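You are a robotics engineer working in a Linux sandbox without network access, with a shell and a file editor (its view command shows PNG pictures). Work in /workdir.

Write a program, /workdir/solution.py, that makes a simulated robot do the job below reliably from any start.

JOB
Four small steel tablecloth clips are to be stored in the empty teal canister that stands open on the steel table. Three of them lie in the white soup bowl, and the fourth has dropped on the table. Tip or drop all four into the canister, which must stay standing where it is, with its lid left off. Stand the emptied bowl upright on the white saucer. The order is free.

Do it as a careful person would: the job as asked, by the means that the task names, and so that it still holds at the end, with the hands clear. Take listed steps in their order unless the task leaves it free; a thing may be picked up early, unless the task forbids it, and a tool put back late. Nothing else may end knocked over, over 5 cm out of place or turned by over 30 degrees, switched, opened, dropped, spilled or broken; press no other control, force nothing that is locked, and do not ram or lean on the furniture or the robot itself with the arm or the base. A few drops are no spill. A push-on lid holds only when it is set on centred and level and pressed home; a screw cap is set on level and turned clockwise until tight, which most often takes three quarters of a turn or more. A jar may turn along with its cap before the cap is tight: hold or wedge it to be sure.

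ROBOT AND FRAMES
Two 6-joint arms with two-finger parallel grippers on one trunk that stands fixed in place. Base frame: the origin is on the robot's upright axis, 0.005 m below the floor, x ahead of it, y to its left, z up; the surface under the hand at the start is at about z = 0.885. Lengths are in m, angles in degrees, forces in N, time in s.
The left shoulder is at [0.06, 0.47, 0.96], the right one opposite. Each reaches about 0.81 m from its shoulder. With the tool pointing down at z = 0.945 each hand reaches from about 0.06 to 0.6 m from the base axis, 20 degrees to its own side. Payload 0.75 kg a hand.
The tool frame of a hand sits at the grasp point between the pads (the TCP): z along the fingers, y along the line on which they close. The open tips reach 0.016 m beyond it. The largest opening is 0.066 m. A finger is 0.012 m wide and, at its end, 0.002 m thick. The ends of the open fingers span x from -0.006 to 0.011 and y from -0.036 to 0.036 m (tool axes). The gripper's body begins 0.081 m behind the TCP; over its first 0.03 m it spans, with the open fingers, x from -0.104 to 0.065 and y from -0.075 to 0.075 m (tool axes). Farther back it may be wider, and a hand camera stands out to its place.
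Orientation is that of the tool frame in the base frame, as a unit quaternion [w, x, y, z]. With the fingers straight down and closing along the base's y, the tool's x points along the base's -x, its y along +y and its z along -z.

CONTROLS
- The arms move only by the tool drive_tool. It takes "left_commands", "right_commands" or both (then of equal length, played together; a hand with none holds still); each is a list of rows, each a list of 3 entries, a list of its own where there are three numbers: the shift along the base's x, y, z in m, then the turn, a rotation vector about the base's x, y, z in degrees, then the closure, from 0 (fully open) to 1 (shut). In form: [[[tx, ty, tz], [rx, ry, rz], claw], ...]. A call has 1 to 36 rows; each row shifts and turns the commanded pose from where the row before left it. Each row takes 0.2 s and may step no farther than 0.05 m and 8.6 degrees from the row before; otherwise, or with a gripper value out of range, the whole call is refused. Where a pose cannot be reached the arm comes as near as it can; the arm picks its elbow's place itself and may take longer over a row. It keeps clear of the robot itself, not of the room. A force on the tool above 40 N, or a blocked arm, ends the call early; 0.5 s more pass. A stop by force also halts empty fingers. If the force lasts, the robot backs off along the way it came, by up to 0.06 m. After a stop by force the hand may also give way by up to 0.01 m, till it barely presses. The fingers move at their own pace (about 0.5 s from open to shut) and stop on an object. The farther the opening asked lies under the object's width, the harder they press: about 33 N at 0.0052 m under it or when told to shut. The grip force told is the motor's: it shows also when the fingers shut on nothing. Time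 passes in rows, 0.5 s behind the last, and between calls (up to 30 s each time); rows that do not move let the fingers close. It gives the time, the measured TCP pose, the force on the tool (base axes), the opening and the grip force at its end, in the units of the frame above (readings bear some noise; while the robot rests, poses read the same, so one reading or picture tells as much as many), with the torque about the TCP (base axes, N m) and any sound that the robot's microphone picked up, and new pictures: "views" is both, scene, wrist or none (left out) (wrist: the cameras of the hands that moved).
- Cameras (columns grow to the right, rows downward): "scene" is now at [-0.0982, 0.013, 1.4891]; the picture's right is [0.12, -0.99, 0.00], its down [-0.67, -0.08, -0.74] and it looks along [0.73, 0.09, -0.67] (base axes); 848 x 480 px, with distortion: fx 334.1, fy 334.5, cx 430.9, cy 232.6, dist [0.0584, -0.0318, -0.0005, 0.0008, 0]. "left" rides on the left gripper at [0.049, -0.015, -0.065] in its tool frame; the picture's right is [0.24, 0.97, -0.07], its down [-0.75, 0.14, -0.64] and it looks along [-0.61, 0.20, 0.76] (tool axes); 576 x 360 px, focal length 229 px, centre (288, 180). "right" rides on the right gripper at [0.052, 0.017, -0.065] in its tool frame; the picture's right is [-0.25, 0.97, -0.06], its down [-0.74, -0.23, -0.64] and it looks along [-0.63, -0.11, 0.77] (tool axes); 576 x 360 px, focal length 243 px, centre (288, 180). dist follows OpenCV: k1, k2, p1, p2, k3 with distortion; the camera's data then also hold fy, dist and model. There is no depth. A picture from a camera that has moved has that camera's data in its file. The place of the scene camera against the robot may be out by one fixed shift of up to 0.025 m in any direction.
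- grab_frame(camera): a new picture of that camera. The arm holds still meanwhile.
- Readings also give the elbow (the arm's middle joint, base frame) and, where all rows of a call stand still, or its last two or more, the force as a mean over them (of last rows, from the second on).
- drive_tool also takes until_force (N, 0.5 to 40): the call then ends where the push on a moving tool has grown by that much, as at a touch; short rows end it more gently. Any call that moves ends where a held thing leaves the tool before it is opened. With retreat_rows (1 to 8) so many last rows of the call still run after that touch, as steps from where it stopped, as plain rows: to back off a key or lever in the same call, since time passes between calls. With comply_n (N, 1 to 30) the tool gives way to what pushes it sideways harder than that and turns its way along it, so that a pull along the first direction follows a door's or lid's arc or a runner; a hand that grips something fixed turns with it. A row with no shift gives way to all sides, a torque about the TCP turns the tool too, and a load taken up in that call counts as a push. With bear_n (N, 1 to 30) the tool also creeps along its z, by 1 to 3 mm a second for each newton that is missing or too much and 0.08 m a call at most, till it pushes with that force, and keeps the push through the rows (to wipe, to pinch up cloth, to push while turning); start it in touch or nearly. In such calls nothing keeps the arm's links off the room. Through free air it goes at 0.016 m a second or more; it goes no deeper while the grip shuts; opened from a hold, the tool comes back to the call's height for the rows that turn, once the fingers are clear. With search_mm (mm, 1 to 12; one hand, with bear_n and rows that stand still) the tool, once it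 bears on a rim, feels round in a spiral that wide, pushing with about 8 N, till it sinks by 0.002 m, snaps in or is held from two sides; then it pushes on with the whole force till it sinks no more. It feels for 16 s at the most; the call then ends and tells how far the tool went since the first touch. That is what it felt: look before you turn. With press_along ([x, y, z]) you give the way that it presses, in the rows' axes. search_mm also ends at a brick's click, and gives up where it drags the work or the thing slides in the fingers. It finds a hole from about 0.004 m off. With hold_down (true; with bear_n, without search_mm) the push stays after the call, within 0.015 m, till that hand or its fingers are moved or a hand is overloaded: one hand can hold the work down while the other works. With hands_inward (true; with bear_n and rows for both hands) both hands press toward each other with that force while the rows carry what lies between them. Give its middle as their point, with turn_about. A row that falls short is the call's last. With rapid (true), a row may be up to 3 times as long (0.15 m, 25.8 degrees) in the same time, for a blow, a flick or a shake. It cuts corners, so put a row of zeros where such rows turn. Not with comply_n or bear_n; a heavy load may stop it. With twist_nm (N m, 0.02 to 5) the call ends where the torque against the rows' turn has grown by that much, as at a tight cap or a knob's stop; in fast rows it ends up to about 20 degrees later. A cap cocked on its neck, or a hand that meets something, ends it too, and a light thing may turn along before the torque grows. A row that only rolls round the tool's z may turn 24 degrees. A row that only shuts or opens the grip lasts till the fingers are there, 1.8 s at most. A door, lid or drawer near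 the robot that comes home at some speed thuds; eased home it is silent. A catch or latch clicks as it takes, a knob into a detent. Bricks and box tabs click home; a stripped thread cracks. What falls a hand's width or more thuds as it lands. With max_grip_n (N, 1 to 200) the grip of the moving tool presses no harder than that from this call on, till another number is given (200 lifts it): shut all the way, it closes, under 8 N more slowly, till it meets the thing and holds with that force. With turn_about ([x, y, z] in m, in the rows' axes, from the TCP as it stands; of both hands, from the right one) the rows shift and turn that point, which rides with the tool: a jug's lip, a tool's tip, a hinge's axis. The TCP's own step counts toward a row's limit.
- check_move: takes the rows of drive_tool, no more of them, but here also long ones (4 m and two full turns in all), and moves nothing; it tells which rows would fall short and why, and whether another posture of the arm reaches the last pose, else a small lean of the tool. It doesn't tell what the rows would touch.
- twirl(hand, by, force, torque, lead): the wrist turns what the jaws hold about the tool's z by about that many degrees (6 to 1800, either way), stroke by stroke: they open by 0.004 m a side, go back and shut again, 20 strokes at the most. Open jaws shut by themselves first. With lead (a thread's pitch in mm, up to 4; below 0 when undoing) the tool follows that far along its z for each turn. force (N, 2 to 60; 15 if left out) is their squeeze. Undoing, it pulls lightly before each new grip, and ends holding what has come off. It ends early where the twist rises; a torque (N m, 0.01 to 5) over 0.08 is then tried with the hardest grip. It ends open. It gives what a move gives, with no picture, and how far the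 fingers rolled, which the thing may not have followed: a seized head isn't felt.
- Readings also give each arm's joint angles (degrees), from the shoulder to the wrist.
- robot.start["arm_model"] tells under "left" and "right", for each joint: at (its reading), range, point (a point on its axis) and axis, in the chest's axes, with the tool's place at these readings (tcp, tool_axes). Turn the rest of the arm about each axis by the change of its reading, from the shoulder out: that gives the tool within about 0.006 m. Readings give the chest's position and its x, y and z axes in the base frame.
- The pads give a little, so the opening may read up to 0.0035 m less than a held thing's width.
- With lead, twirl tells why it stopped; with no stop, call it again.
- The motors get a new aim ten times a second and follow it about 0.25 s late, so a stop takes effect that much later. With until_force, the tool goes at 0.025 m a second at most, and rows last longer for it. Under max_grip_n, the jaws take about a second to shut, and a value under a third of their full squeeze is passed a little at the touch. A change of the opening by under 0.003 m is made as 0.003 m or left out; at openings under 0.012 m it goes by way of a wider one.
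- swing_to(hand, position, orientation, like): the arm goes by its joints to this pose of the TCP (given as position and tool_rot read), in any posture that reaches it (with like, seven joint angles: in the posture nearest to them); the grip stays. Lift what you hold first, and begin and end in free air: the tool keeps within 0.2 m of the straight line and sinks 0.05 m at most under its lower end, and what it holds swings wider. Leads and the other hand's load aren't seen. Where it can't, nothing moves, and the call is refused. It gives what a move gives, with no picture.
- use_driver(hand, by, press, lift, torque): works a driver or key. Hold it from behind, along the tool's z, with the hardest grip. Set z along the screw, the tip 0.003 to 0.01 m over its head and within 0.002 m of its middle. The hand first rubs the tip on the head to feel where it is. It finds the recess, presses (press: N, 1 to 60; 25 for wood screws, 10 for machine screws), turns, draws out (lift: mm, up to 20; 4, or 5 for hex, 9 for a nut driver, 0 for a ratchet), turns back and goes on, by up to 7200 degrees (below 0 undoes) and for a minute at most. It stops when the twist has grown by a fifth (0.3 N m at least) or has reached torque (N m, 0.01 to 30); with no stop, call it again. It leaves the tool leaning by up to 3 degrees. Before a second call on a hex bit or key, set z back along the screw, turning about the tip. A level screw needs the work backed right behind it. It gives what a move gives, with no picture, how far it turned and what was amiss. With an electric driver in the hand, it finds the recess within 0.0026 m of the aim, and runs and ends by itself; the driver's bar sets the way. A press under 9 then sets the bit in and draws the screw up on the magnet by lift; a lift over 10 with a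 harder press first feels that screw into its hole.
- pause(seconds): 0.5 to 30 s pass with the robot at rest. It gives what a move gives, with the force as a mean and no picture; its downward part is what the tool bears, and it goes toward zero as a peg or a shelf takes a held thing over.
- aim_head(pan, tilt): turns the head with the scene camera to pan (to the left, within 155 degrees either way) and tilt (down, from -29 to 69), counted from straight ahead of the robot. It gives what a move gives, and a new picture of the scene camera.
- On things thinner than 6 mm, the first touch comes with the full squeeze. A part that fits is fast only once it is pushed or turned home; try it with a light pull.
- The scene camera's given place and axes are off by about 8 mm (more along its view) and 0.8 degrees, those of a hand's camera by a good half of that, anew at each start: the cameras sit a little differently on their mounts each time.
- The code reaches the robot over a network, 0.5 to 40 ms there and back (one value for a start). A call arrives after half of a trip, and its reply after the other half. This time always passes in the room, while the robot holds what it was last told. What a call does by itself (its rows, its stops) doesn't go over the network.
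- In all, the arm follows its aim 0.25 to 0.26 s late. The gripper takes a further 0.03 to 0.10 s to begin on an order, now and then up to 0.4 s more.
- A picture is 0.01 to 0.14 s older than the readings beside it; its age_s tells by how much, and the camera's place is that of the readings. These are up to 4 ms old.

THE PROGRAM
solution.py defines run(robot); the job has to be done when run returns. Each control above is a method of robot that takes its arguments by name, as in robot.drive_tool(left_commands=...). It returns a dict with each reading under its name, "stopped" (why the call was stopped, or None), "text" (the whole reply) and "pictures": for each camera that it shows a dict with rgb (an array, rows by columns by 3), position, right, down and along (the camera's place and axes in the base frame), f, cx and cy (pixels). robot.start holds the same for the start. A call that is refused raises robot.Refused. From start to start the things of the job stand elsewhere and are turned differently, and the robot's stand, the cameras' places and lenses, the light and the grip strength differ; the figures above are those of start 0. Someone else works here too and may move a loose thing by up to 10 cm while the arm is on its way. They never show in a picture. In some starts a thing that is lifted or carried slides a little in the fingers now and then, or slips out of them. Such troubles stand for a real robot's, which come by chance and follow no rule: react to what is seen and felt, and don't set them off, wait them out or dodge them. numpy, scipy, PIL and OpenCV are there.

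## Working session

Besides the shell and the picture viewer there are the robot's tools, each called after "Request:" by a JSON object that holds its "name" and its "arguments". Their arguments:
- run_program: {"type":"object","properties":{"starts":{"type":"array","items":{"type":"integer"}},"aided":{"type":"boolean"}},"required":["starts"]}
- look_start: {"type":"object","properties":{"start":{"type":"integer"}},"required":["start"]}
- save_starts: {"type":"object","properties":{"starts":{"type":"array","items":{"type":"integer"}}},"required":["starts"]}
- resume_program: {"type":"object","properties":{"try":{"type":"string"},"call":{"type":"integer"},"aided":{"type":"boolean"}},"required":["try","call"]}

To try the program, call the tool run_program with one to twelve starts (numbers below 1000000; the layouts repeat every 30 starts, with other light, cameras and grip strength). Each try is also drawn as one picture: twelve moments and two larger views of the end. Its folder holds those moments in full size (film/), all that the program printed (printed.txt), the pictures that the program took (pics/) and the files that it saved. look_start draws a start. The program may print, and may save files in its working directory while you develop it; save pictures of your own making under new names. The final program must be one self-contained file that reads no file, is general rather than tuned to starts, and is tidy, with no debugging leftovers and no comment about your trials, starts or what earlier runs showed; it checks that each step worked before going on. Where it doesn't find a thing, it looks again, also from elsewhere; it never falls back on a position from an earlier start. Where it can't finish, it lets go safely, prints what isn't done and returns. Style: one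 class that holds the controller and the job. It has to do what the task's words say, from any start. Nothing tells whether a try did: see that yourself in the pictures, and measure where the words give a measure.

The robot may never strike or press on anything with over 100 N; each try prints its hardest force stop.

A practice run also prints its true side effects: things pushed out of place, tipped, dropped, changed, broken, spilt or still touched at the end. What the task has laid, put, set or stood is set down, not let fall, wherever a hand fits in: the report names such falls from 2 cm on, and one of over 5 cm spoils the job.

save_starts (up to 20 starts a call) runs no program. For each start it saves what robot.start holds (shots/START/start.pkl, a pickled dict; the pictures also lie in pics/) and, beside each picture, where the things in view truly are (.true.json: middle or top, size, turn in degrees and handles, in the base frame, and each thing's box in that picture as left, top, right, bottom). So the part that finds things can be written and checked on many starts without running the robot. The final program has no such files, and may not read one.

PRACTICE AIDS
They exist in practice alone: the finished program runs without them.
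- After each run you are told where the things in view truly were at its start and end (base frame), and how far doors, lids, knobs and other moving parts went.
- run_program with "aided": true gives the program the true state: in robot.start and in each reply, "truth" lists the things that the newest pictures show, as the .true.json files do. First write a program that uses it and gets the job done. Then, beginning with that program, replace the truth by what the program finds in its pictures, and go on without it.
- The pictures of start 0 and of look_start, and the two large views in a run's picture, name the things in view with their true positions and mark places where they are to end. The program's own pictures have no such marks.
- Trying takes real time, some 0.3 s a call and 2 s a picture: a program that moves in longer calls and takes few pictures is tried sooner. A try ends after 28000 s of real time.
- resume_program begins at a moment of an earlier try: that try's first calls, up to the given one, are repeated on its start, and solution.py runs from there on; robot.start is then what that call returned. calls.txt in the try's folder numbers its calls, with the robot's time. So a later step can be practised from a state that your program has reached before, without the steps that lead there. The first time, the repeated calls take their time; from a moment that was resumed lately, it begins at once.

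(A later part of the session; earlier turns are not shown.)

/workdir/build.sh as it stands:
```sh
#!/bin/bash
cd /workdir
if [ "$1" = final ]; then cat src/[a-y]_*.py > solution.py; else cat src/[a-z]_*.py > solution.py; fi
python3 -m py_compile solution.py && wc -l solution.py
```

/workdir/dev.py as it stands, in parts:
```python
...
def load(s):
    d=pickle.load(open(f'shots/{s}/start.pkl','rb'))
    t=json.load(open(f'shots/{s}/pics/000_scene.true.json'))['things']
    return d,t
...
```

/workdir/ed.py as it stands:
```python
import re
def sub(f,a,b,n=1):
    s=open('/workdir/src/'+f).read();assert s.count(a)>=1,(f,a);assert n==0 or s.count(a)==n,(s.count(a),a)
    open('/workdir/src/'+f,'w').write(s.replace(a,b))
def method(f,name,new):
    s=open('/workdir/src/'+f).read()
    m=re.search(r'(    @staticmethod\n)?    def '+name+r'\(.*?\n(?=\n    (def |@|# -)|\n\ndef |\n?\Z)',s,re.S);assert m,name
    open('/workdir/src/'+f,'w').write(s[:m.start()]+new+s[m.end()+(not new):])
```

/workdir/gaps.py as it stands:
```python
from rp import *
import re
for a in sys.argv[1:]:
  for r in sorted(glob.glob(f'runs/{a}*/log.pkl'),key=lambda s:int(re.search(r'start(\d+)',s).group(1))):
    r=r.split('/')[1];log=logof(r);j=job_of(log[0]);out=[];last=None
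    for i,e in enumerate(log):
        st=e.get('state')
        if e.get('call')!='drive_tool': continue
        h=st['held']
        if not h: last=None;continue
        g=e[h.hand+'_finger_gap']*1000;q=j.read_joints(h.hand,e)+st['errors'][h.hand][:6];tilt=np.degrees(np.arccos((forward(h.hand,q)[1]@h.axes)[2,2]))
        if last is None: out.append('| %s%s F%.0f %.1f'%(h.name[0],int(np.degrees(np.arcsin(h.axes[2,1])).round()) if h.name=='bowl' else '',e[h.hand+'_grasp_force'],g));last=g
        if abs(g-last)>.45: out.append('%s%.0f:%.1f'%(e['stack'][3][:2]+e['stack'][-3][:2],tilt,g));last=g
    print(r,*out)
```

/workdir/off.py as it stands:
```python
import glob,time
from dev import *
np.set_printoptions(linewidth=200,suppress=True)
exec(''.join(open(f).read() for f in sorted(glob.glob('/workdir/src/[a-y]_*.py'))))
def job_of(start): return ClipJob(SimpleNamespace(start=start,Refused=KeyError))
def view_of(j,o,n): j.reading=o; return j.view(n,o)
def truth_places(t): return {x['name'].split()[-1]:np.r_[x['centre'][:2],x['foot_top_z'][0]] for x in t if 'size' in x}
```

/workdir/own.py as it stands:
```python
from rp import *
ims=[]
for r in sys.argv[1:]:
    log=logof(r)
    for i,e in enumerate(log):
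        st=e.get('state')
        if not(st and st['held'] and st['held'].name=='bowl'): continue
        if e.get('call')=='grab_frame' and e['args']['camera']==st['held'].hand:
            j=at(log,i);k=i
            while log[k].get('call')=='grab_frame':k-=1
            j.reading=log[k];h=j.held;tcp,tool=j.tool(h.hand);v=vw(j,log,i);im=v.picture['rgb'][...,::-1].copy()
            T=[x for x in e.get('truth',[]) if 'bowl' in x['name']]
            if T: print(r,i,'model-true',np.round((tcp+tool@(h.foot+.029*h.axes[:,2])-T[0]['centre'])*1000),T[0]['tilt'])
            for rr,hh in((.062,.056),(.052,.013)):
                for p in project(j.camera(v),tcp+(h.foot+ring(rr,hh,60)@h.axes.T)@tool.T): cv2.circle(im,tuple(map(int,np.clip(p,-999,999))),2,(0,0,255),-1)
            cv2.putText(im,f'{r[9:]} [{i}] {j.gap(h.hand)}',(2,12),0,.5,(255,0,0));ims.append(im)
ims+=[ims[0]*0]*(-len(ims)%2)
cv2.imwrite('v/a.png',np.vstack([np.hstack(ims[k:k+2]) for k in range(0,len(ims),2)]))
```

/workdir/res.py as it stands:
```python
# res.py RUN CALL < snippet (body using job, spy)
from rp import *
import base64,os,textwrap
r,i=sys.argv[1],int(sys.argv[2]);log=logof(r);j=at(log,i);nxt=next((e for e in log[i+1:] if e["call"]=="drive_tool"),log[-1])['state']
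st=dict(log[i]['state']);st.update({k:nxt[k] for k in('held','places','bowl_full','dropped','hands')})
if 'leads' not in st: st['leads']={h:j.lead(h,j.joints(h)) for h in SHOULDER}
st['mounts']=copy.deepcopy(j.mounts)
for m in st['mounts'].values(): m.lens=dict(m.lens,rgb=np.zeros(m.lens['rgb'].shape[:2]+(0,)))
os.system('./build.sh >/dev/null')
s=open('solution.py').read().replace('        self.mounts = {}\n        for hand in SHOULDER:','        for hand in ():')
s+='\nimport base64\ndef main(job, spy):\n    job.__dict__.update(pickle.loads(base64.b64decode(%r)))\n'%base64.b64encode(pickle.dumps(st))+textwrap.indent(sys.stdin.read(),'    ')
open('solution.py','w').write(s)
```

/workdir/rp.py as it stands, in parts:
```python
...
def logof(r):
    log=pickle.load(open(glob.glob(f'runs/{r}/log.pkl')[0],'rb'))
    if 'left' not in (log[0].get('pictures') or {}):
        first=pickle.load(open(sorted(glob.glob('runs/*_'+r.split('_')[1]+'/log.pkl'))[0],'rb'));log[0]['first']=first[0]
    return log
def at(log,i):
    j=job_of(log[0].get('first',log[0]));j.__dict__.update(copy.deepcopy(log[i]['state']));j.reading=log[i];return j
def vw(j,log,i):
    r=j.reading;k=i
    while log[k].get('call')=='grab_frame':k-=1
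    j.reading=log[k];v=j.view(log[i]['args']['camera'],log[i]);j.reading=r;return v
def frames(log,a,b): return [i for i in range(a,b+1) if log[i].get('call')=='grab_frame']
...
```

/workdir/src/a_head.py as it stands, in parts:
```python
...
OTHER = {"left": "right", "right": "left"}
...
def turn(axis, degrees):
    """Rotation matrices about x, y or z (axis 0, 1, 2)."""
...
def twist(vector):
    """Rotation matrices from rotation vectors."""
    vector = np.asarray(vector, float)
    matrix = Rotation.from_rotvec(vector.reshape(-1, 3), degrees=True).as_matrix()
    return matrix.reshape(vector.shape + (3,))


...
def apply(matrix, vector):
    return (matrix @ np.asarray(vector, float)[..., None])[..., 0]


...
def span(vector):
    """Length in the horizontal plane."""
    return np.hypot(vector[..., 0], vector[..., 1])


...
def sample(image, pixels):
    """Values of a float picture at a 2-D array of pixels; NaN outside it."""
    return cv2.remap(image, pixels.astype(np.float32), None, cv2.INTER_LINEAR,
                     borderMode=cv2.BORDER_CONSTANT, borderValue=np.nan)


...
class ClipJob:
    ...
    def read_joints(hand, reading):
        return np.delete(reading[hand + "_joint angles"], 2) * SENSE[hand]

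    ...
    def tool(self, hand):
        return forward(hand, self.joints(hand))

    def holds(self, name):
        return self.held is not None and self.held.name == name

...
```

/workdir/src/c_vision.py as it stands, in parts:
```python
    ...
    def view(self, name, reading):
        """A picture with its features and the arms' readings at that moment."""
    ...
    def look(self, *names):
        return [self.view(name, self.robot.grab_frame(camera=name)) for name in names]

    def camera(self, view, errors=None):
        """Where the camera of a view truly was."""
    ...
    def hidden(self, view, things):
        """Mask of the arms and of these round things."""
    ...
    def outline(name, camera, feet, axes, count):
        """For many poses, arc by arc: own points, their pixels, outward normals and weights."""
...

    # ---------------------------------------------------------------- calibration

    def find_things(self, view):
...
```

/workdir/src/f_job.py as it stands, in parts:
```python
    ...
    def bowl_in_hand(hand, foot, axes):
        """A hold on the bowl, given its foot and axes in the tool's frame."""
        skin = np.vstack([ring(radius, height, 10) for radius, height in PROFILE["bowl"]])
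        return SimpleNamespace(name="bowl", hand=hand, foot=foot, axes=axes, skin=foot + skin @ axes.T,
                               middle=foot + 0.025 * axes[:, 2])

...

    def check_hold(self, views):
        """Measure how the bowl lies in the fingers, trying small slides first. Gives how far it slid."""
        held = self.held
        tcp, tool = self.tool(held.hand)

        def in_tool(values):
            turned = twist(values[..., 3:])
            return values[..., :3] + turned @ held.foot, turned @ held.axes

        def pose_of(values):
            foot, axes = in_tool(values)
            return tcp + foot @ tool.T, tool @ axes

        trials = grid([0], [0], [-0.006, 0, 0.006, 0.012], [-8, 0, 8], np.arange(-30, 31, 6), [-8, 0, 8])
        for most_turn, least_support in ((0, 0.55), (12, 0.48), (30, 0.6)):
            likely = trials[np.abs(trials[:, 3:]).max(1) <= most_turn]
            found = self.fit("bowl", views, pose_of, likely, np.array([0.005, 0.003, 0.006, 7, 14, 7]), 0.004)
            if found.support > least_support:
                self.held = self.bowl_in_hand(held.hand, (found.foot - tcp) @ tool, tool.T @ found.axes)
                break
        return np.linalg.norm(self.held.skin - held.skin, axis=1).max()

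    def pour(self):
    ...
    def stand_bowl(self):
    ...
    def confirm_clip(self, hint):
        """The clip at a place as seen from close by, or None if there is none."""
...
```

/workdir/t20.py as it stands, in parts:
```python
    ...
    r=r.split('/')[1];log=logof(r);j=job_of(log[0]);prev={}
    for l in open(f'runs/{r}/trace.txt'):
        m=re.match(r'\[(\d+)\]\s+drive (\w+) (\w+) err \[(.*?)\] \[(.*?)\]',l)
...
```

Request:
{"name": "run_program", "arguments": {"starts": [69,72,79,81,78], "aided": true}}

```text
start 69: the program ran to its end; ended at 169 s after 117 calls; force stops 0; side effects: none; picture: runs/015_start69/film.png
truly, at the start (base frame, m): tablecloth clip middle [0.535, 0.112, 0.917], turned -119.0 degrees; canister middle [0.404, 0.271, 0.948], turned 94.0 degrees; tablecloth clip middle [0.562, 0.132, 0.909], turned -65.0 degrees; tablecloth clip middle [0.534, 0.131, 0.895], turned 51.0 degrees; tablecloth clip middle [0.518, 0.397, 0.887], turned 61.0 degrees; soup bowl middle [0.54, 0.13, 0.91], turned -95.0 degrees; saucer middle [0.72, 0.253, 0.889], turned -87.0 degrees
truly, at the end (base frame, m): canister middle [0.404, 0.271, 0.948], turned 94.0 degrees; tablecloth clip middle [0.518, 0.397, 0.887], turned 61.0 degrees; soup bowl middle [0.726, 0.252, 0.919], turned -119.0 degrees; saucer middle [0.72, 0.253, 0.889], turned -87.0 degrees; wine cork middle [0.72, 0.376, 0.902], turned -95.0 degrees; lid middle [0.71, 0.498, 0.903], turned -95.0 degrees; glass cloth middle [0.924, 0.35, 0.884], its own corners [[0.821, 0.449, 0.882], [0.819, 0.443, 0.884], [0.827, 0.444, 0.885], [0.83, 0.446, 0.887]], 26% lying open; glass cloth middle [0.904, 0.101, 0.884], its own corners [[0.801, 0.2, 0.882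], [0.799, 0.194, 0.884], [0.807, 0.194, 0.885], [0.81, 0.197, 0.887]], 26% lying open; glass cloth middle [0.944, 0.599, 0.884], its own corners [[0.841, 0.698, 0.882], [0.839, 0.692, 0.884], [0.847, 0.693, 0.885], [0.85, 0.696, 0.887]], 26% lying open; napkin middle [0.521, -0.16, 0.881], its own corners [[0.368, 0.055, 0.883], [0.312, -0.304, 0.882], [0.667, -0.366, 0.882], [0.723, -0.007, 0.882]], 100% lying open

start 72: the program ran to its end; ended at 164 s after 115 calls; force stops 0; side effects: none; picture: runs/015_start72/film.png
truly, at the start (base frame, m): tablecloth clip middle [0.485, 0.019, 0.915], turned -135.0 degrees; canister middle [0.402, 0.195, 0.95], turned -69.0 degrees; tablecloth clip middle [0.501, 0.059, 0.912], turned -28.0 degrees; tablecloth clip middle [0.474, 0.048, 0.898], turned 67.0 degrees; tablecloth clip middle [0.463, 0.308, 0.89], turned -122.0 degrees; soup bowl middle [0.48, 0.048, 0.912], turned -89.0 degrees; saucer middle [0.635, 0.173, 0.891], turned 9.0 degrees; napkin middle [0.488, -0.242, 0.883], its own corners [[0.316, -0.042, 0.885], [0.293, -0.405, 0.884], [0.652, -0.434, 0.884], [0.675, -0.072, 0.884]], 100% lying open
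truly, at the end (base frame, m): canister middle [0.402, 0.198, 0.95], turned -69.0 degrees; tablecloth clip middle [0.463, 0.308, 0.89], turned -122.0 degrees; soup bowl middle [0.64, 0.175, 0.921], turned -75.0 degrees; saucer middle [0.635, 0.173, 0.891], turned 9.0 degrees; wine cork middle [0.637, 0.31, 0.904], turned -89.0 degrees; lid middle [0.616, 0.43, 0.905], turned -89.0 degrees; glass cloth middle [0.846, 0.052, 0.886], its own corners [[0.733, 0.142, 0.884], [0.732, 0.135, 0.886], [0.741, 0.137, 0.888], [0.743, 0.14, 0.889]], 26% lying open; glass cloth middle [0.843, 0.302, 0.886], its own corners [[0.731, 0.392, 0.884], [0.729, 0.385, 0.886], [0.738, 0.387, 0.888], [0.74, 0.39, 0.889]], 26% lying open; napkin middle [0.488, -0.242, 0.883], its own corners [[0.316, -0.042, 0.885], [0.293, -0.405, 0.884], [0.652, -0.434, 0.884], [0.675, -0.072, 0.884]], 100% lying open

start 79: the program ran to its end; ended at 154 s after 114 calls; force stops 0; side effects: none; picture: runs/015_start79/film.png
truly, at the start (base frame, m): tablecloth clip middle [0.446, -0.236, 0.899], turned -144.0 degrees; canister middle [0.301, 0.019, 0.939], turned 132.0 degrees; tablecloth clip middle [0.469, -0.203, 0.891], turned -61.0 degrees; tablecloth clip middle [0.44, -0.205, 0.886], turned -95.0 degrees; tablecloth clip middle [0.471, 0.092, 0.878], turned -35.0 degrees; soup bowl middle [0.446, -0.205, 0.9], turned -90.0 degrees; saucer middle [0.566, -0.095, 0.879], turned -90.0 degrees; stained napkin middle [0.45, 0.474, 0.873], its own corners [[0.224, 0.576, 0.872], [0.342, 0.25, 0.872], [0.676, 0.37, 0.872], [0.557, 0.702, 0.873]], 99% lying open
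truly, at the end (base frame, m): canister middle [0.302, 0.018, 0.939], turned 132.0 degrees; tablecloth clip middle [0.471, 0.092, 0.878], turned -35.0 degrees; soup bowl middle [0.568, -0.094, 0.909], turned -61.0 degrees; saucer middle [0.566, -0.095, 0.879], turned -90.0 degrees; wine cork middle [0.605, 0.055, 0.892], turned -90.0 degrees; lid middle [0.585, 0.175, 0.893], turned -90.0 degrees; glass cloth middle [0.811, 0.045, 0.874], its own corners [[0.7, 0.136, 0.872], [0.698, 0.129, 0.874], [0.707, 0.131, 0.876], [0.709, 0.134, 0.878]], 26% lying open; glass cloth middle [0.812, -0.205, 0.874], its own corners [[0.7, -0.114, 0.872], [0.699, -0.121, 0.874], [0.707, -0.119, 0.876], [0.71, -0.116, 0.878]], 26% lying open; stained napkin middle [0.45, 0.474, 0.873], its own corners [[0.224, 0.576, 0.872], [0.342, 0.25, 0.872], [0.676, 0.37, 0.872], [0.557, 0.702, 0.873]], 99% lying open

start 81: the program ran to its end; ended at 152 s after 114 calls; force stops 0; side effects: none; picture: runs/015_start81/film.png
truly, at the start (base frame, m): tablecloth clip middle [0.448, -0.2, 0.911], turned -161.0 degrees; canister middle [0.35, 0.004, 0.952], turned -55.0 degrees; tablecloth clip middle [0.436, -0.198, 0.902], turned -64.0 degrees; tablecloth clip middle [0.43, -0.206, 0.899], turned -57.0 degrees; tablecloth clip middle [0.419, 0.22, 0.891], turned 21.0 degrees; soup bowl middle [0.436, -0.205, 0.913], turned -91.0 degrees; saucer middle [0.599, -0.094, 0.892], turned -85.0 degrees; stained napkin middle [0.453, 0.474, 0.886], its own corners [[0.229, 0.58, 0.885], [0.341, 0.252, 0.885], [0.677, 0.365, 0.885], [0.565, 0.699, 0.886]], 99% lying open
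truly, at the end (base frame, m): canister middle [0.349, 0.004, 0.952], turned -55.0 degrees; tablecloth clip middle [0.419, 0.22, 0.891], turned 21.0 degrees; soup bowl middle [0.601, -0.091, 0.922], turned -114.0 degrees; saucer middle [0.599, -0.094, 0.892], turned -85.0 degrees; wine cork middle [0.6, 0.052, 0.905], turned -91.0 degrees; glass cloth middle [0.802, -0.212, 0.887], its own corners [[0.692, -0.119, 0.885], [0.691, -0.126, 0.887], [0.699, -0.124, 0.889], [0.701, -0.121, 0.891]], 26% lying open; glass cloth middle [0.806, 0.038, 0.887], its own corners [[0.696, 0.131, 0.885], [0.695, 0.124, 0.887], [0.703, 0.126, 0.889], [0.706, 0.129, 0.891]], 26% lying open; lid middle [0.582, 0.172, 0.906], turned -91.0 degrees; napkin middle [0.436, -0.496, 0.885], its own corners [[0.269, -0.291, 0.887], [0.236, -0.653, 0.885], [0.594, -0.693, 0.885], [0.628, -0.331, 0.886]], 100% lying open; stained napkin middle [0.453, 0.474, 0.886], its own corners [[0.229, 0.58, 0.885], [0.341, 0.252, 0.885], [0.677, 0.365, 0.885], [0.565, 0.699, 0.886]], 99% lying open

start 78: the program ran to its end; ended at 160 s after 118 calls; force stops 0; side effects: none; picture: runs/015_start78/film.png
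truly, at the start (base frame, m): tablecloth clip middle [0.574, -0.282, 0.91], turned -103.0 degrees; canister middle [0.435, -0.017, 0.949], turned -164.0 degrees; tablecloth clip middle [0.551, -0.246, 0.922], turned -125.0 degrees; tablecloth clip middle [0.558, -0.267, 0.897], turned 13.0 degrees; tablecloth clip middle [0.35, 0.135, 0.889], turned -30.0 degrees; soup bowl middle [0.558, -0.265, 0.91], turned -84.0 degrees; saucer middle [0.698, -0.172, 0.89], turned -170.0 degrees; stained napkin middle [0.489, 0.411, 0.883], its own corners [[0.253, 0.488, 0.882], [0.406, 0.177, 0.882], [0.725, 0.332, 0.883], [0.57, 0.649, 0.884]], 99% lying open
truly, at the end (base frame, m): canister middle [0.435, -0.017, 0.949], turned -164.0 degrees; tablecloth clip middle [0.35, 0.135, 0.889], turned -30.0 degrees; soup bowl middle [0.701, -0.172, 0.919], turned -153.0 degrees; saucer middle [0.698, -0.172, 0.89], turned -170.0 degrees; wine cork middle [0.689, 0.011, 0.903], turned -84.0 degrees; glass cloth middle [0.922, -0.224, 0.884], its own corners [[0.801, -0.147, 0.882], [0.801, -0.153, 0.884], [0.809, -0.151, 0.886], [0.811, -0.148, 0.888]], 26% lying open; napkin middle [0.595, -0.553, 0.882], its own corners [[0.404, -0.371, 0.884], [0.417, -0.735, 0.883], [0.777, -0.728, 0.882], [0.764, -0.365, 0.883]], 100% lying open; lid middle [0.655, 0.128, 0.903], turned -84.0 degrees; glass cloth middle [0.894, 0.024, 0.884], its own corners [[0.774, 0.102, 0.882], [0.773, 0.095, 0.884], [0.781, 0.098, 0.886], [0.783, 0.101, 0.888]], 26% lying open
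```

```bash
cd /workdir && python3 gaps.py 015; cat > t21.py <<'E'
from rp import *
for r in sorted(glob.glob(f'runs/{sys.argv[1]}*/log.pkl')):
    r=r.split('/')[1];log=logof(r);h0=None;out=[]
    for i,e in enumerate(log):
        st=e.get('state')
        if not(st and st['held'] and st['held'].name=='bowl'): continue
        h=h0=h0 or st['held']
        if e.get('call')=='grab_frame' and e['args']['camera']==h.hand:
            T=[x for x in e.get('truth',[]) if 'bowl' in x['name']]
            if not T: continue
            j=at(log,i);k=i
            while log[k].get('call')=='grab_frame':k-=1
            j.reading=log[k];t,a=j.tool(h.hand);B=a@h.axes;mid=t+a@(h.foot+.029*h.axes[:,2])
            out.append('%.0f/%d:%s'%(np.degrees(np.arccos(B[2,2])),T[0]['tilt'],','.join('%d'%x for x in np.round((T[0]['centre']-mid)@B*1000))))
    print(r,*out)
E
python3 t21.py 015
```

```text
015_start69 | b-38 F30 5.0 podr115:4.3
015_start72 | b20 F32 6.3
015_start78 | b38 F31 6.4 podr65:5.9
015_start79 | b-30 F30 5.8
015_start81 | b30 F33 7.1
015_start69 0/2:6,-1,2 0/2:6,-1,1 1/3:6,2,-1 25/24:6,3,-2 51/49:5,3,-3 65/64:4,2,-3 80/78:3,3,-3 96/94:2,2,-3 115/114:1,0,-4 135/134:1,-1,-3 136/135:1,-1,-3 2/4:5,0,-3 2/4:8,-3,-3
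015_start72 0/3:1,0,-4 0/4:1,0,-4 0/3:2,0,-5 20/24:2,0,-4 45/49:3,1,-5 61/64:3,0,-4 75/79:2,1,-5 90/94:2,1,-4 111/114:2,1,-4 130/133:1,2,-4 131/133:2,2,-5 4/1:1,1,-4 5/2:2,2,-5
015_start78 1/2:5,-9,4 0/2:5,-8,4 0/2:5,-6,2 25/24:6,-6,1 50/49:7,-5,0 65/63:7,-5,-1 80/78:6,-5,-2 95/93:5,-5,-2 116/113:4,-4,-2 135/132:3,-4,-2 136/133:2,-3,-2 2/2:6,-5,4 1/3:10,0,4
015_start79 0/5:6,0,-4 0/6:7,0,-4 0/5:4,1,-4 20/25:4,0,-5 44/50:5,1,-4 60/65:5,1,-6 75/80:4,0,-6 90/93:4,0,-5 110/113:3,1,-4 130/133:2,0,-4 130/133:2,0,-4 6/1:4,1,-4 6/3:7,0,-6
015_start81 1/1:2,3,1 0/0:3,4,1 0/0:1,3,0 24/25:1,3,0 49/50:3,2,1 65/62:2,5,4 79/77:3,4,3 95/91:2,5,5 114/111:3,4,4 134/131:5,4,4 135/131:5,4,5 1/5:0,5,3 1/5:-1,6,4
```

```bash
cd /workdir && grep -H '> pour' runs/013_start{69,72,79,81,78}/trace.txt; cat > snip1.txt <<'E'
d = job.drive; sb = job.set_down
def drive(hand, path):
    d(hand, path)
    if job.holds('bowl') and 'settle' not in spy.log[-1]['stack']: job.look('scene', OTHER[hand], hand)
def stop(path): raise KeyError
job.drive = drive; job.set_down = stop; job.check_hold = lambda v: 0
job.reading = spy.pause(seconds=.5); job.look('scene', OTHER[job.held.hand], job.held.hand)
try: job.pour(); job.stand_bowl()
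except (KeyError, RuntimeError): pass
E
python3 res.py 013_start69 $(grep -m1 '> pour' runs/013_start69/trace.txt | tr -dc 0-9) < snip1.txt
python3 - <<'E'
from rp import *
import re
for r in sorted(glob.glob('runs/013*/log.pkl')):
    r=r.split('/')[1];log=logof(r);d,t=load(int(r[9:])%30);P=truth_places(t);tr=open(f'runs/{r}/trace.txt').read()
    i=int(re.search(r'\[(\d+)\] > take_bowl',tr)[1]);m=re.search(r'> confirm_clip.*?clip <foot=\[(.*?)\]',tr,re.S)
    c=[x for x in t if 'clip' in x['name'] and span(np.array(x['centre'])-P['bowl'])>.07]
    print(r,np.round((log[i+6]['state']['places']['bowl']-P['bowl'])[:2]*1000),m and c and np.round((np.array(eval(m[1]))-c[0]['centre'])[:2]*1000))
E
```

```text
runs/013_start69/trace.txt:[52] > pour
runs/013_start72/trace.txt:[51] > pour
runs/013_start79/trace.txt:[50] > pour
runs/013_start81/trace.txt:[50] > pour
runs/013_start81/trace.txt:[97] > pour
runs/013_start78/trace.txt:[53] > pour
013_start64 [1. 3.] [ 2. -9.]
013_start66 [1. 4.] [14.  4.]
013_start67 [4. 1.] [-9. -2.]
013_start69 [-3. -6.] None
013_start70 [ 2. -3.] [11. -9.]
013_start72 [-2.  1.] [-1. 12.]
013_start78 [2. 7.] [-15.   4.]
013_start79 [-1. -3.] [-10.  -2.]
013_start80 [11.  3.] [ 2. -6.]
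013_start81 [ 0. -3.] [ -4. -14.]
013_start83 [-3. -1.] [ 7. -6.]
013_start88 [6. 6.] [-7.  9.]
```

Request:
{"name": "resume_program", "arguments": {"try": "013_start69", "call": 52, "aided": true}}

```text
start 69: the program ran to its end; ended at 154 s after 56 calls; force stops 0; side effects: used soup bowl is still touched; picture: runs/016_start69/film.png
truly, at the start (base frame, m): tablecloth clip middle [0.535, 0.112, 0.917], turned -119.0 degrees; canister middle [0.404, 0.271, 0.948], turned 94.0 degrees; tablecloth clip middle [0.562, 0.132, 0.909], turned -65.0 degrees; tablecloth clip middle [0.534, 0.131, 0.895], turned 51.0 degrees; tablecloth clip middle [0.518, 0.397, 0.887], turned 61.0 degrees; soup bowl middle [0.54, 0.13, 0.91], turned -95.0 degrees; saucer middle [0.72, 0.253, 0.889], turned -87.0 degrees
truly, at the end (base frame, m): canister middle [0.403, 0.271, 0.948], turned 94.0 degrees; tablecloth clip middle [0.518, 0.397, 0.887], turned 61.0 degrees; soup bowl middle [0.696, 0.263, 0.978], turned -141.0 degrees; saucer middle [0.72, 0.253, 0.889], turned -87.0 degrees; wine cork middle [0.72, 0.376, 0.902], turned -95.0 degrees; lid middle [0.71, 0.498, 0.903], turned -95.0 degrees; glass cloth middle [0.924, 0.35, 0.884], its own corners [[0.821, 0.449, 0.882], [0.819, 0.443, 0.884], [0.827, 0.444, 0.885], [0.83, 0.446, 0.887]], 26% lying open; glass cloth middle [0.904, 0.101, 0.884], its own corners [[0.801, 0.2, 0.882], [0.799, 0.194, 0.884], [0.807, 0.194, 0.885], [0.81, 0.197, 0.887]], 26% lying open; glass cloth middle [0.944, 0.599, 0.884], its own corners [[0.841, 0.698, 0.882], [0.839, 0.692, 0.884], [0.847, 0.693, 0.885], [0.85, 0.696, 0.887]], 26% lying open; napkin middle [0.521, -0.16, 0.881], its own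 corners [[0.368, 0.055, 0.883], [0.312, -0.304, 0.882], [0.667, -0.366, 0.882], [0.723, -0.007, 0.882]], 100% lying open
```

```bash
cd /workdir && python3 res.py 013_start72 51 < snip1.txt; python3 t21.py 016; python3 gaps.py 016 2>&1 | tail -1
```

```text
016_start69 0/2:5,-3,1 1/3:7,1,-3 25/25:6,2,-4 50/50:6,1,-5 65/64:5,1,-5 80/81:2,0,-7 95/95:2,0,-7 115/115:0,0,-6 135/134:0,-2,-5 135/135:0,-1,-5 0/8:6,-2,-6 0/8:5,-6,-16
KeyError: 'left'
```

Request:
{"name": "resume_program", "arguments": {"try": "013_start72", "call": 51, "aided": true}}

```text
start 72: the program ran to its end; ended at 148 s after 55 calls; force stops 0; side effects: used soup bowl is still touched; picture: runs/017_start72/film.png
truly, at the start (base frame, m): tablecloth clip middle [0.485, 0.019, 0.915], turned -135.0 degrees; canister middle [0.402, 0.195, 0.95], turned -69.0 degrees; tablecloth clip middle [0.501, 0.059, 0.912], turned -28.0 degrees; tablecloth clip middle [0.474, 0.048, 0.898], turned 67.0 degrees; tablecloth clip middle [0.463, 0.308, 0.89], turned -122.0 degrees; soup bowl middle [0.48, 0.048, 0.912], turned -89.0 degrees; saucer middle [0.635, 0.173, 0.891], turned 9.0 degrees; napkin middle [0.488, -0.242, 0.883], its own corners [[0.316, -0.042, 0.885], [0.293, -0.405, 0.884], [0.652, -0.434, 0.884], [0.675, -0.072, 0.884]], 100% lying open
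truly, at the end (base frame, m): canister middle [0.402, 0.196, 0.95], turned -69.0 degrees; tablecloth clip middle [0.463, 0.308, 0.89], turned -122.0 degrees; soup bowl middle [0.608, 0.189, 0.986], turned -64.0 degrees; saucer middle [0.635, 0.173, 0.891], turned 9.0 degrees; wine cork middle [0.637, 0.31, 0.904], turned -89.0 degrees; lid middle [0.616, 0.43, 0.905], turned -89.0 degrees; glass cloth middle [0.846, 0.052, 0.886], its own corners [[0.733, 0.142, 0.884], [0.732, 0.135, 0.886], [0.741, 0.137, 0.888], [0.743, 0.14, 0.889]], 26% lying open; glass cloth middle [0.843, 0.302, 0.886], its own corners [[0.731, 0.392, 0.884], [0.729, 0.385, 0.886], [0.738, 0.387, 0.888], [0.74, 0.39, 0.889]], 26% lying open; napkin middle [0.488, -0.242, 0.883], its own corners [[0.316, -0.042, 0.885], [0.293, -0.405, 0.884], [0.652, -0.434, 0.884], [0.675, -0.072, 0.884]], 100% lying open
```

```bash
cd /workdir && python3 res.py 013_start81 50 < snip1.txt; python3 t21.py 017; sed -i 's/;ims.append(im)$/;ims.append(cv2.resize(im,None,fx=.55,fy=.55,interpolation=cv2.INTER_AREA))/; s/%2)/%4)/; s/k+2\]) for k in range(0,len(ims),2)/k+4]) for k in range(0,len(ims),4)/' own.py; python3 own.py 016_start69 017_start72 > /dev/null
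```

```text
017_start72 1/4:1,0,-4 1/6:2,0,-6 25/31:3,0,-7 50/56:4,-1,-7 65/70:3,-1,-7 80/84:2,0,-6 95/99:3,0,-7 115/118:2,0,-5 135/136:2,0,-5 135/136:2,0,-5 0/12:0,0,-11 1/12:2,2,-11
```

View /workdir/v/a.png

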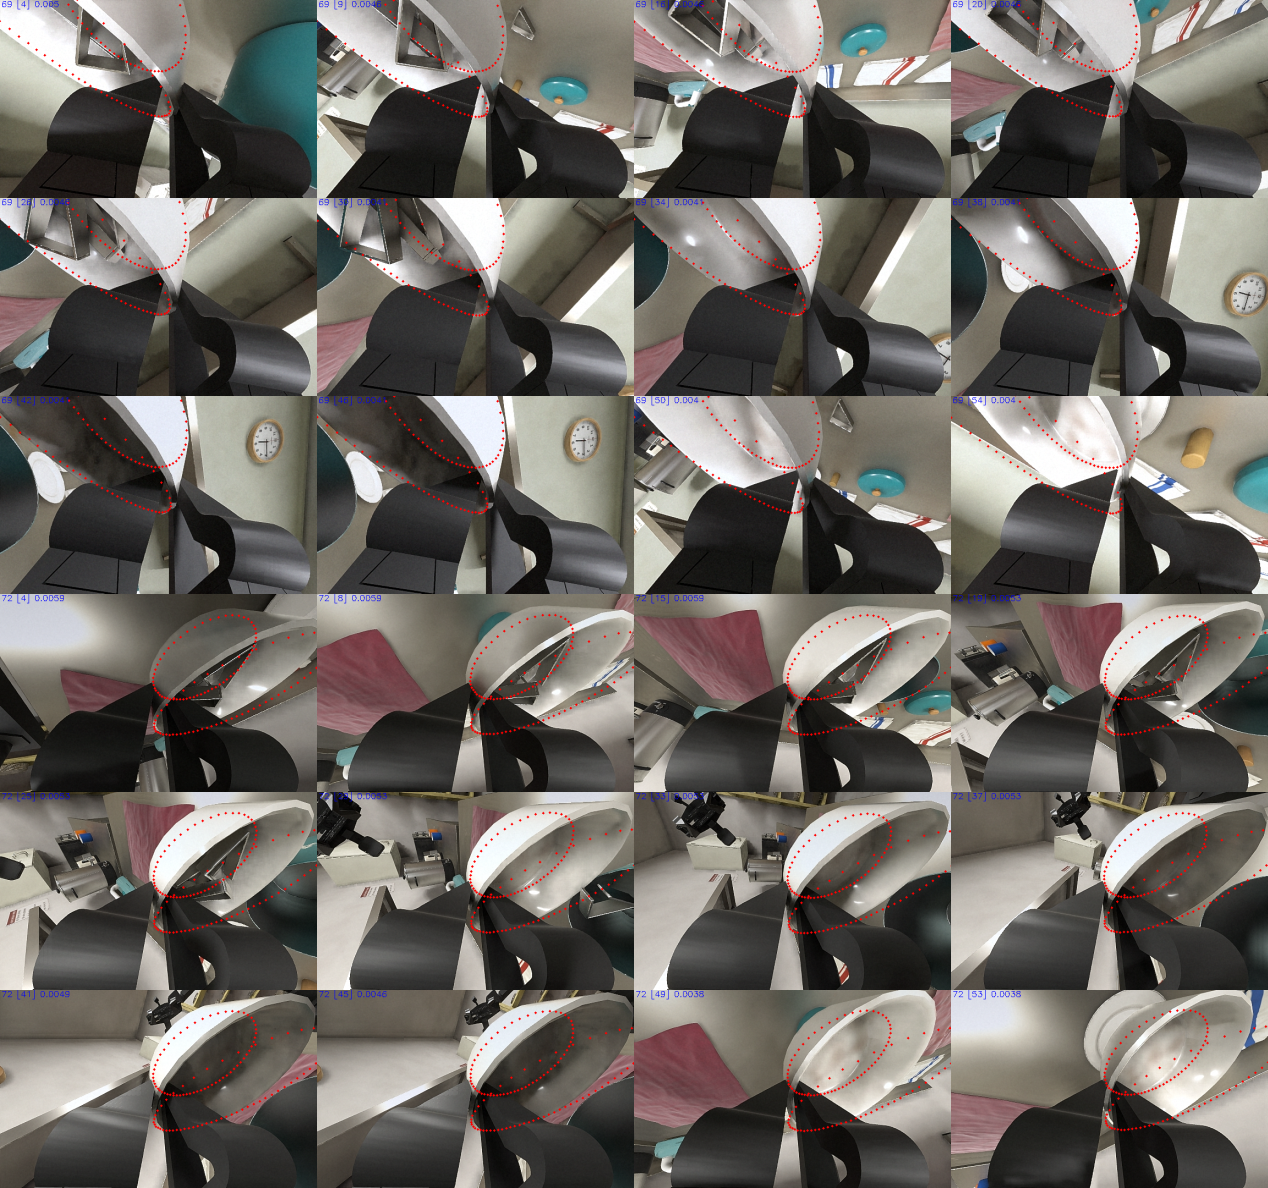

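Request:
{"name": "resume_program", "arguments": {"try": "013_start81", "call": 50, "aided": true}}

```text
start 81: the program ran to its end; ended at 138 s after 55 calls; force stops 0; side effects: used soup bowl is still touched; picture: runs/018_start81/film.png
truly, at the start (base frame, m): tablecloth clip middle [0.448, -0.2, 0.911], turned -161.0 degrees; canister middle [0.35, 0.004, 0.952], turned -55.0 degrees; tablecloth clip middle [0.436, -0.198, 0.902], turned -64.0 degrees; tablecloth clip middle [0.43, -0.206, 0.899], turned -57.0 degrees; tablecloth clip middle [0.419, 0.22, 0.891], turned 21.0 degrees; soup bowl middle [0.436, -0.205, 0.913], turned -91.0 degrees; saucer middle [0.599, -0.094, 0.892], turned -85.0 degrees; stained napkin middle [0.453, 0.474, 0.886], its own corners [[0.229, 0.58, 0.885], [0.341, 0.252, 0.885], [0.677, 0.365, 0.885], [0.565, 0.699, 0.886]], 99% lying open
truly, at the end (base frame, m): canister middle [0.349, 0.004, 0.952], turned -55.0 degrees; tablecloth clip middle [0.419, 0.22, 0.891], turned 21.0 degrees; soup bowl middle [0.578, -0.112, 0.999], turned -110.0 degrees; saucer middle [0.599, -0.094, 0.892], turned -85.0 degrees; wine cork middle [0.6, 0.052, 0.905], turned -91.0 degrees; glass cloth middle [0.802, -0.212, 0.887], its own corners [[0.692, -0.119, 0.885], [0.691, -0.126, 0.887], [0.699, -0.124, 0.889], [0.701, -0.121, 0.891]], 26% lying open; glass cloth middle [0.806, 0.038, 0.887], its own corners [[0.696, 0.131, 0.885], [0.695, 0.124, 0.887], [0.703, 0.126, 0.889], [0.706, 0.129, 0.891]], 26% lying open; lid middle [0.582, 0.172, 0.906], turned -91.0 degrees; napkin middle [0.436, -0.496, 0.885], its own corners [[0.269, -0.291, 0.887], [0.236, -0.653, 0.885], [0.594, -0.693, 0.885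], [0.628, -0.331, 0.886]], 100% lying open; stained napkin middle [0.453, 0.474, 0.886], its own corners [[0.229, 0.58, 0.885], [0.341, 0.252, 0.885], [0.677, 0.365, 0.885], [0.565, 0.699, 0.886]], 99% lying open
```

```bash
cd /workdir && python3 t21.py 018; python3 - <<'E'
from ed import *
sub('c_vision.py','''    # ---------------------------------------------------------------- calibration
''','''    def edge_directions(self, view):
        """For each pixel, the doubled direction across its edge as a complex number shorter than 1."""
        shades = np.log(cv2.GaussianBlur(np.float32(view.picture["rgb"]) / 255, (0, 0), 0.8) + 0.1)
        slopes = np.mean((cv2.Scharr(shades, -1, 1, 0) + 1j * cv2.Scharr(shades, -1, 0, 1)) ** 2, -1) / 32 ** 2
        edges = slopes / (cv2.dilate(np.abs(slopes), np.ones((5, 5))) + 0.012 ** 2)
        return np.complex64(edges * ~self.hidden(view, []))

    def alignment(self, camera, edges, feet, axes, blur):
        """For many poses of the bowl, how much of its outline has an edge along it, whether the
        light side lies inward or outward."""
        width = max(1, blur * camera.lens["f"] / np.linalg.norm(feet.mean(0) - camera.position))
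        edges = width * cv2.GaussianBlur(edges[..., None].view(np.float32), (0, 0), width)
        total = 0
        for *_, pixels, normal, weight in self.outline("bowl", camera, feet, axes, 20):
            along = np.nan_to_num(sample(edges, pixels)) @ [1, 1j] * (normal @ [1, -1j]) ** 2
            total = total + np.mean(weight * np.clip(along.real, 0, 0.8), 1)
        return total

    # ---------------------------------------------------------------- calibration
''')
method('f_job.py','check_hold','''    def check_hold(self, views):
        """Measure how the bowl lies in the fingers, by drawing poses ever closer about the best
        ones. Gives how far that is from what was thought."""
        held = self.held
        tcp, tool = self.tool(held.hand)
        looks = [(self.camera(view), self.edge_directions(view)) for view in views]
        best = np.zeros((1, 6))
        for scatter, blur in ((1, 0.004), (0.5, 0.003), (0.3, 0.002), (0.2, 0.002), (0.1, 0.0015), (0.05, 0.0015)):
            values = best[self.rng.integers(len(best), size=2500)] + scatter * self.rng.normal(size=(2500, 6))
            axes = held.axes @ twist(values[:, 3:] * [9, 9, 0])
            feet = apply(axes, held.foot @ held.axes + values[:, :3] * [0.004, 0.007, 0.011])
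            score = sum(self.alignment(*look, tcp + feet @ tool.T, tool @ axes, blur) for look in looks)
            order = np.argsort(0.015 * np.sum(values ** 2, 1) - score)
            best = values[order[:40]]
        self.held = self.bowl_in_hand(held.hand, feet[order[0]], axes[order[0]])
        return np.linalg.norm(self.held.skin - held.skin, axis=1).max()
''')
E
cat > t17.py <<'E'
from rp import *
from multiprocessing import Pool
def one(r):
    r=r.split('/')[1];log=logof(r);h0=None;out=[];rng=np.random.default_rng(1)
    for i,e in enumerate(log):
        st=e.get('state')
        if not(st and st['held'] and st['held'].name=='bowl'): continue
        h0=h0 or st['held']
        if e.get('call')=='grab_frame' and e['args']['camera']==h0.hand:
            T=[x for x in e.get('truth',[]) if 'bowl' in x['name']][0]
            j=at(log,i);j.held=h0;k=i
            while log[k].get('call')=='grab_frame':k-=1
            j.reading=log[k];tcp,tool=j.tool(h0.hand)
            if T['tilt']>60 and T['tilt']<125: continue
            views=[vw(j,log,m) for m in frames(log,i-2,i)];ref=None
            for ang,dz in ((0,0),(8,.008),(12,.018)):
                b=ref or h0;R=twist(ang*b.axes@turn(2,rng.uniform(0,360))[:,0]);j.held=j.bowl_in_hand(b.hand,R@b.foot+dz*b.axes[:,2],R@b.axes)
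                j.check_hold(views);h=j.held;ref=ref or h
                err=np.linalg.norm(tcp+tool@(h.foot+.029*h.axes[:,2])-T['centre']);dt=np.degrees(np.arccos((tool@h.axes)[2,2]))-T['tilt']
                out.append([ang,err*1000,dt,np.degrees(np.arccos(min(1,h.axes[:,2]@ref.axes[:,2])))])
                if err>.008 or abs(dt)>6 or out[-1][3]>5: print(r,i,T['tilt'],np.round(out[-1],1))
    return out
with Pool(2) as p: D=np.array(sum(p.map(one,sorted(glob.glob('runs/01[5-8]*/log.pkl')),1),[]))
for ang in(0,8,12):
    d=D[D[:,0]==ang];print(ang,len(d),np.percentile(np.abs(d[:,1:]),[50,90,100],axis=0).round(1).T.tolist())
E
time OMP_NUM_THREADS=1 python3 t17.py
```

```text
018_start81 0/0:3,3,0 1/1:1,2,-1 25/26:1,2,1 50/50:2,3,2 65/66:1,2,3 80/77:-2,4,6 95/91:2,4,7 115/112:3,3,7 135/131:4,4,7 136/132:4,3,7 0/4:0,5,3 0/4:-1,5,3
015_start69 96 134 [ 0.   5.1 -6.5  0. ]
015_start69 96 134 [ 8.   4.8 -6.2  0.3]
015_start69 96 134 [12.   5.2 -6.   1.2]
015_start69 100 135 [ 0.   4.5 -6.7  0. ]
015_start69 100 135 [ 8.   3.7 -6.7  0.1]
015_start69 100 135 [12.   3.9 -6.5  0.5]
016_start69 42 134 [ 0.   3.  -6.1  0. ]
016_start69 42 134 [ 8.  10.9  0.5  7. ]
016_start69 46 135 [ 0.  12.  -0.2  0. ]
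016_start69 46 135 [ 8.  12.1 -0.3  0.2]
016_start69 46 135 [12.  12.2 -0.2  0.1]
016_start69 54 8 [0.  9.3 0.9 0. ]
016_start69 54 8 [8.  9.3 1.2 0.4]
016_start69 54 8 [12.   9.9  0.2  0.7]
0 69 [[4.0, 6.9, 12.0], [0.5, 2.3, 6.7], [0.0, 0.0, 0.0]]
8 69 [[3.8, 7.2, 12.1], [0.5, 2.2, 6.7], [0.3, 0.9, 7.0]]
12 69 [[4.0, 7.2, 12.2], [0.5, 2.7, 6.5], [0.3, 1.3, 4.4]]
real	1m17.976s
user	2m22.997s
sys	0m1.037s
```

```bash
cd /workdir && awk '/> stand_bowl/{p=1} /look_into/{p=0} p' runs/013_start78/trace.txt | grep -v 'fit\|  X'| cut -c1-120 | head -26; python3 - <<'E'
from rp import *
log=logof('013_start78');j=job_of(log[0])
for i in range(70,92):
    e=log[i]
    if e['call']=='drive_tool': print(i,j.read_joints('right',e).round(),len(list(e['args'].values())[0]),bool(e['stopped']))
E
```

```text
[69] > stand_bowl
[70]     drive travel right err [-0.4 -0.5 -6.5] [-0.2  0.2  0.7  0.7 -0.5 -0.3] h 0.121 gap 0.005 F 27
[72]    check_hold 0.0082 0.0s
[72]    follow 0.0008 0.0s
[73]     drive travel right err [-0.7  0.5  1.4] [ 0.1 -0.3  0.5 -0.1 -0.3  0.3] h 0.132 gap 0.005 F 29
[74]     drive glide right err [-0.3  0.5 -1.7] [ 0.1  0.4 -0.5 -0.1  0.5  0.1] h 0.079 gap 0.005 F 36
[75]     drive glide right err [0.1 2.1 4.5] [ 0.1  0.1 -1.1  0.4  0.8 -0.6] h 0.060 gap 0.005 F 39
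[76]    ! stopped in row 2 (right hand): the force on the tool passed its limit at 40 N (the readings are from after the
[76] > stand_bowl
[77]    ! stopped in row 5 (right hand): the force on the tool passed its limit at 40 N (the readings are from after the
[78]     drive travel right err [ 4.4  0.2 22.5] [-0.1 -0.5 -2.3 -0.1  0.3  0. ] h 0.153 gap 0.005 F 40
[80]    check_hold 0.0012 0.0s
[80]    follow 0.0002 0.0s
[81]     drive glide right err [ 1.  -0.3 -4.9] [-0.1  0.4  0.2  0.2 -0.4 -0.3] h 0.076 gap 0.005 F 37
[82]    ! stopped in row 8 (right hand): the force on the tool passed its limit at 40 N (the readings are from after the
[82] > stand_bowl
[83]    ! stopped in row 4 (right hand): the force on the tool passed its limit at 40 N (the readings are from after the
[84]    ! stopped in row 18 (right hand): the force on the tool passed its limit at 40 N (the readings are from after th
[85]     drive travel right err [2.2 1.2 4.6] [-0.  -0.3  0.2  0.  -1.1  0.5] h 0.136 gap 0.005 F 4
[87]    check_hold 0.0011 0.0s
[87]    follow 0.0000 0.0s
[88]     drive glide right err [-1.3 -0.1 14.1] [ 0.  -1.7  0.8  0.1 -0.4  0.1] h 0.095 gap 0.005 F 39
[89]     drive settle right err [ 0.3  0.1 -0.7] [ 0.   0.2 -0.4 -0.   0.2 -0.1] h 0.080 gap 0.005 F 35
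[90]     drive glide right err [-0.1 -0.3  2.2] [ 0.   0.  -0.4 -0.   0.5 -0.3] h 0.058 gap 0.005 F 30
[91]     drive glide right err [1.4 1.2 3.4] [ 0.1 -0.2 -0.  -0.4 -0.5  0.4] h 0.055 gap 0.005 F 34
[92]     drive glide right err [1.5 0.9 7.4] [ 0.  -0.3 -0.5  0.  -0.   0.1] h 0.055 gap 0.005 F 22
70 [ 23.  36.  57. -11.  49.  46.] 16 False
73 [ 25.  39.  47. -13.  62.  53.] 6 False
74 [ 25.  50.  37. -14.  62.  53.] 9 False
75 [ 25.  49.  42. -14.  58.  54.] 9 False
76 [ 25.  49.  42. -14.  58.  54.] 4 True
77 [ 26.  49.  42. -14.  58.  53.] 10 True
78 [ 25.  39.  44. -13.  63.  53.] 17 False
81 [ 25.  50.  37. -13.  62.  52.] 11 False
82 [ 25.  50.  39. -14.  60.  54.] 8 True
83 [ 24.  50.  39. -14.  61.  53.] 11 True
84 [ 27.  40.  42. -12.  65.  53.] 21 True
85 [ 25.  40.  46. -13.  63.  53.] 11 False
88 [ 25.  48.  39. -13.  61.  53.] 9 False
89 [ 25.  49.  38. -13.  62.  53.] 2 False
90 [ 25.  49.  42. -14.  58.  54.] 10 False
91 [ 25.  49.  44. -14.  56.  55.] 4 False
```

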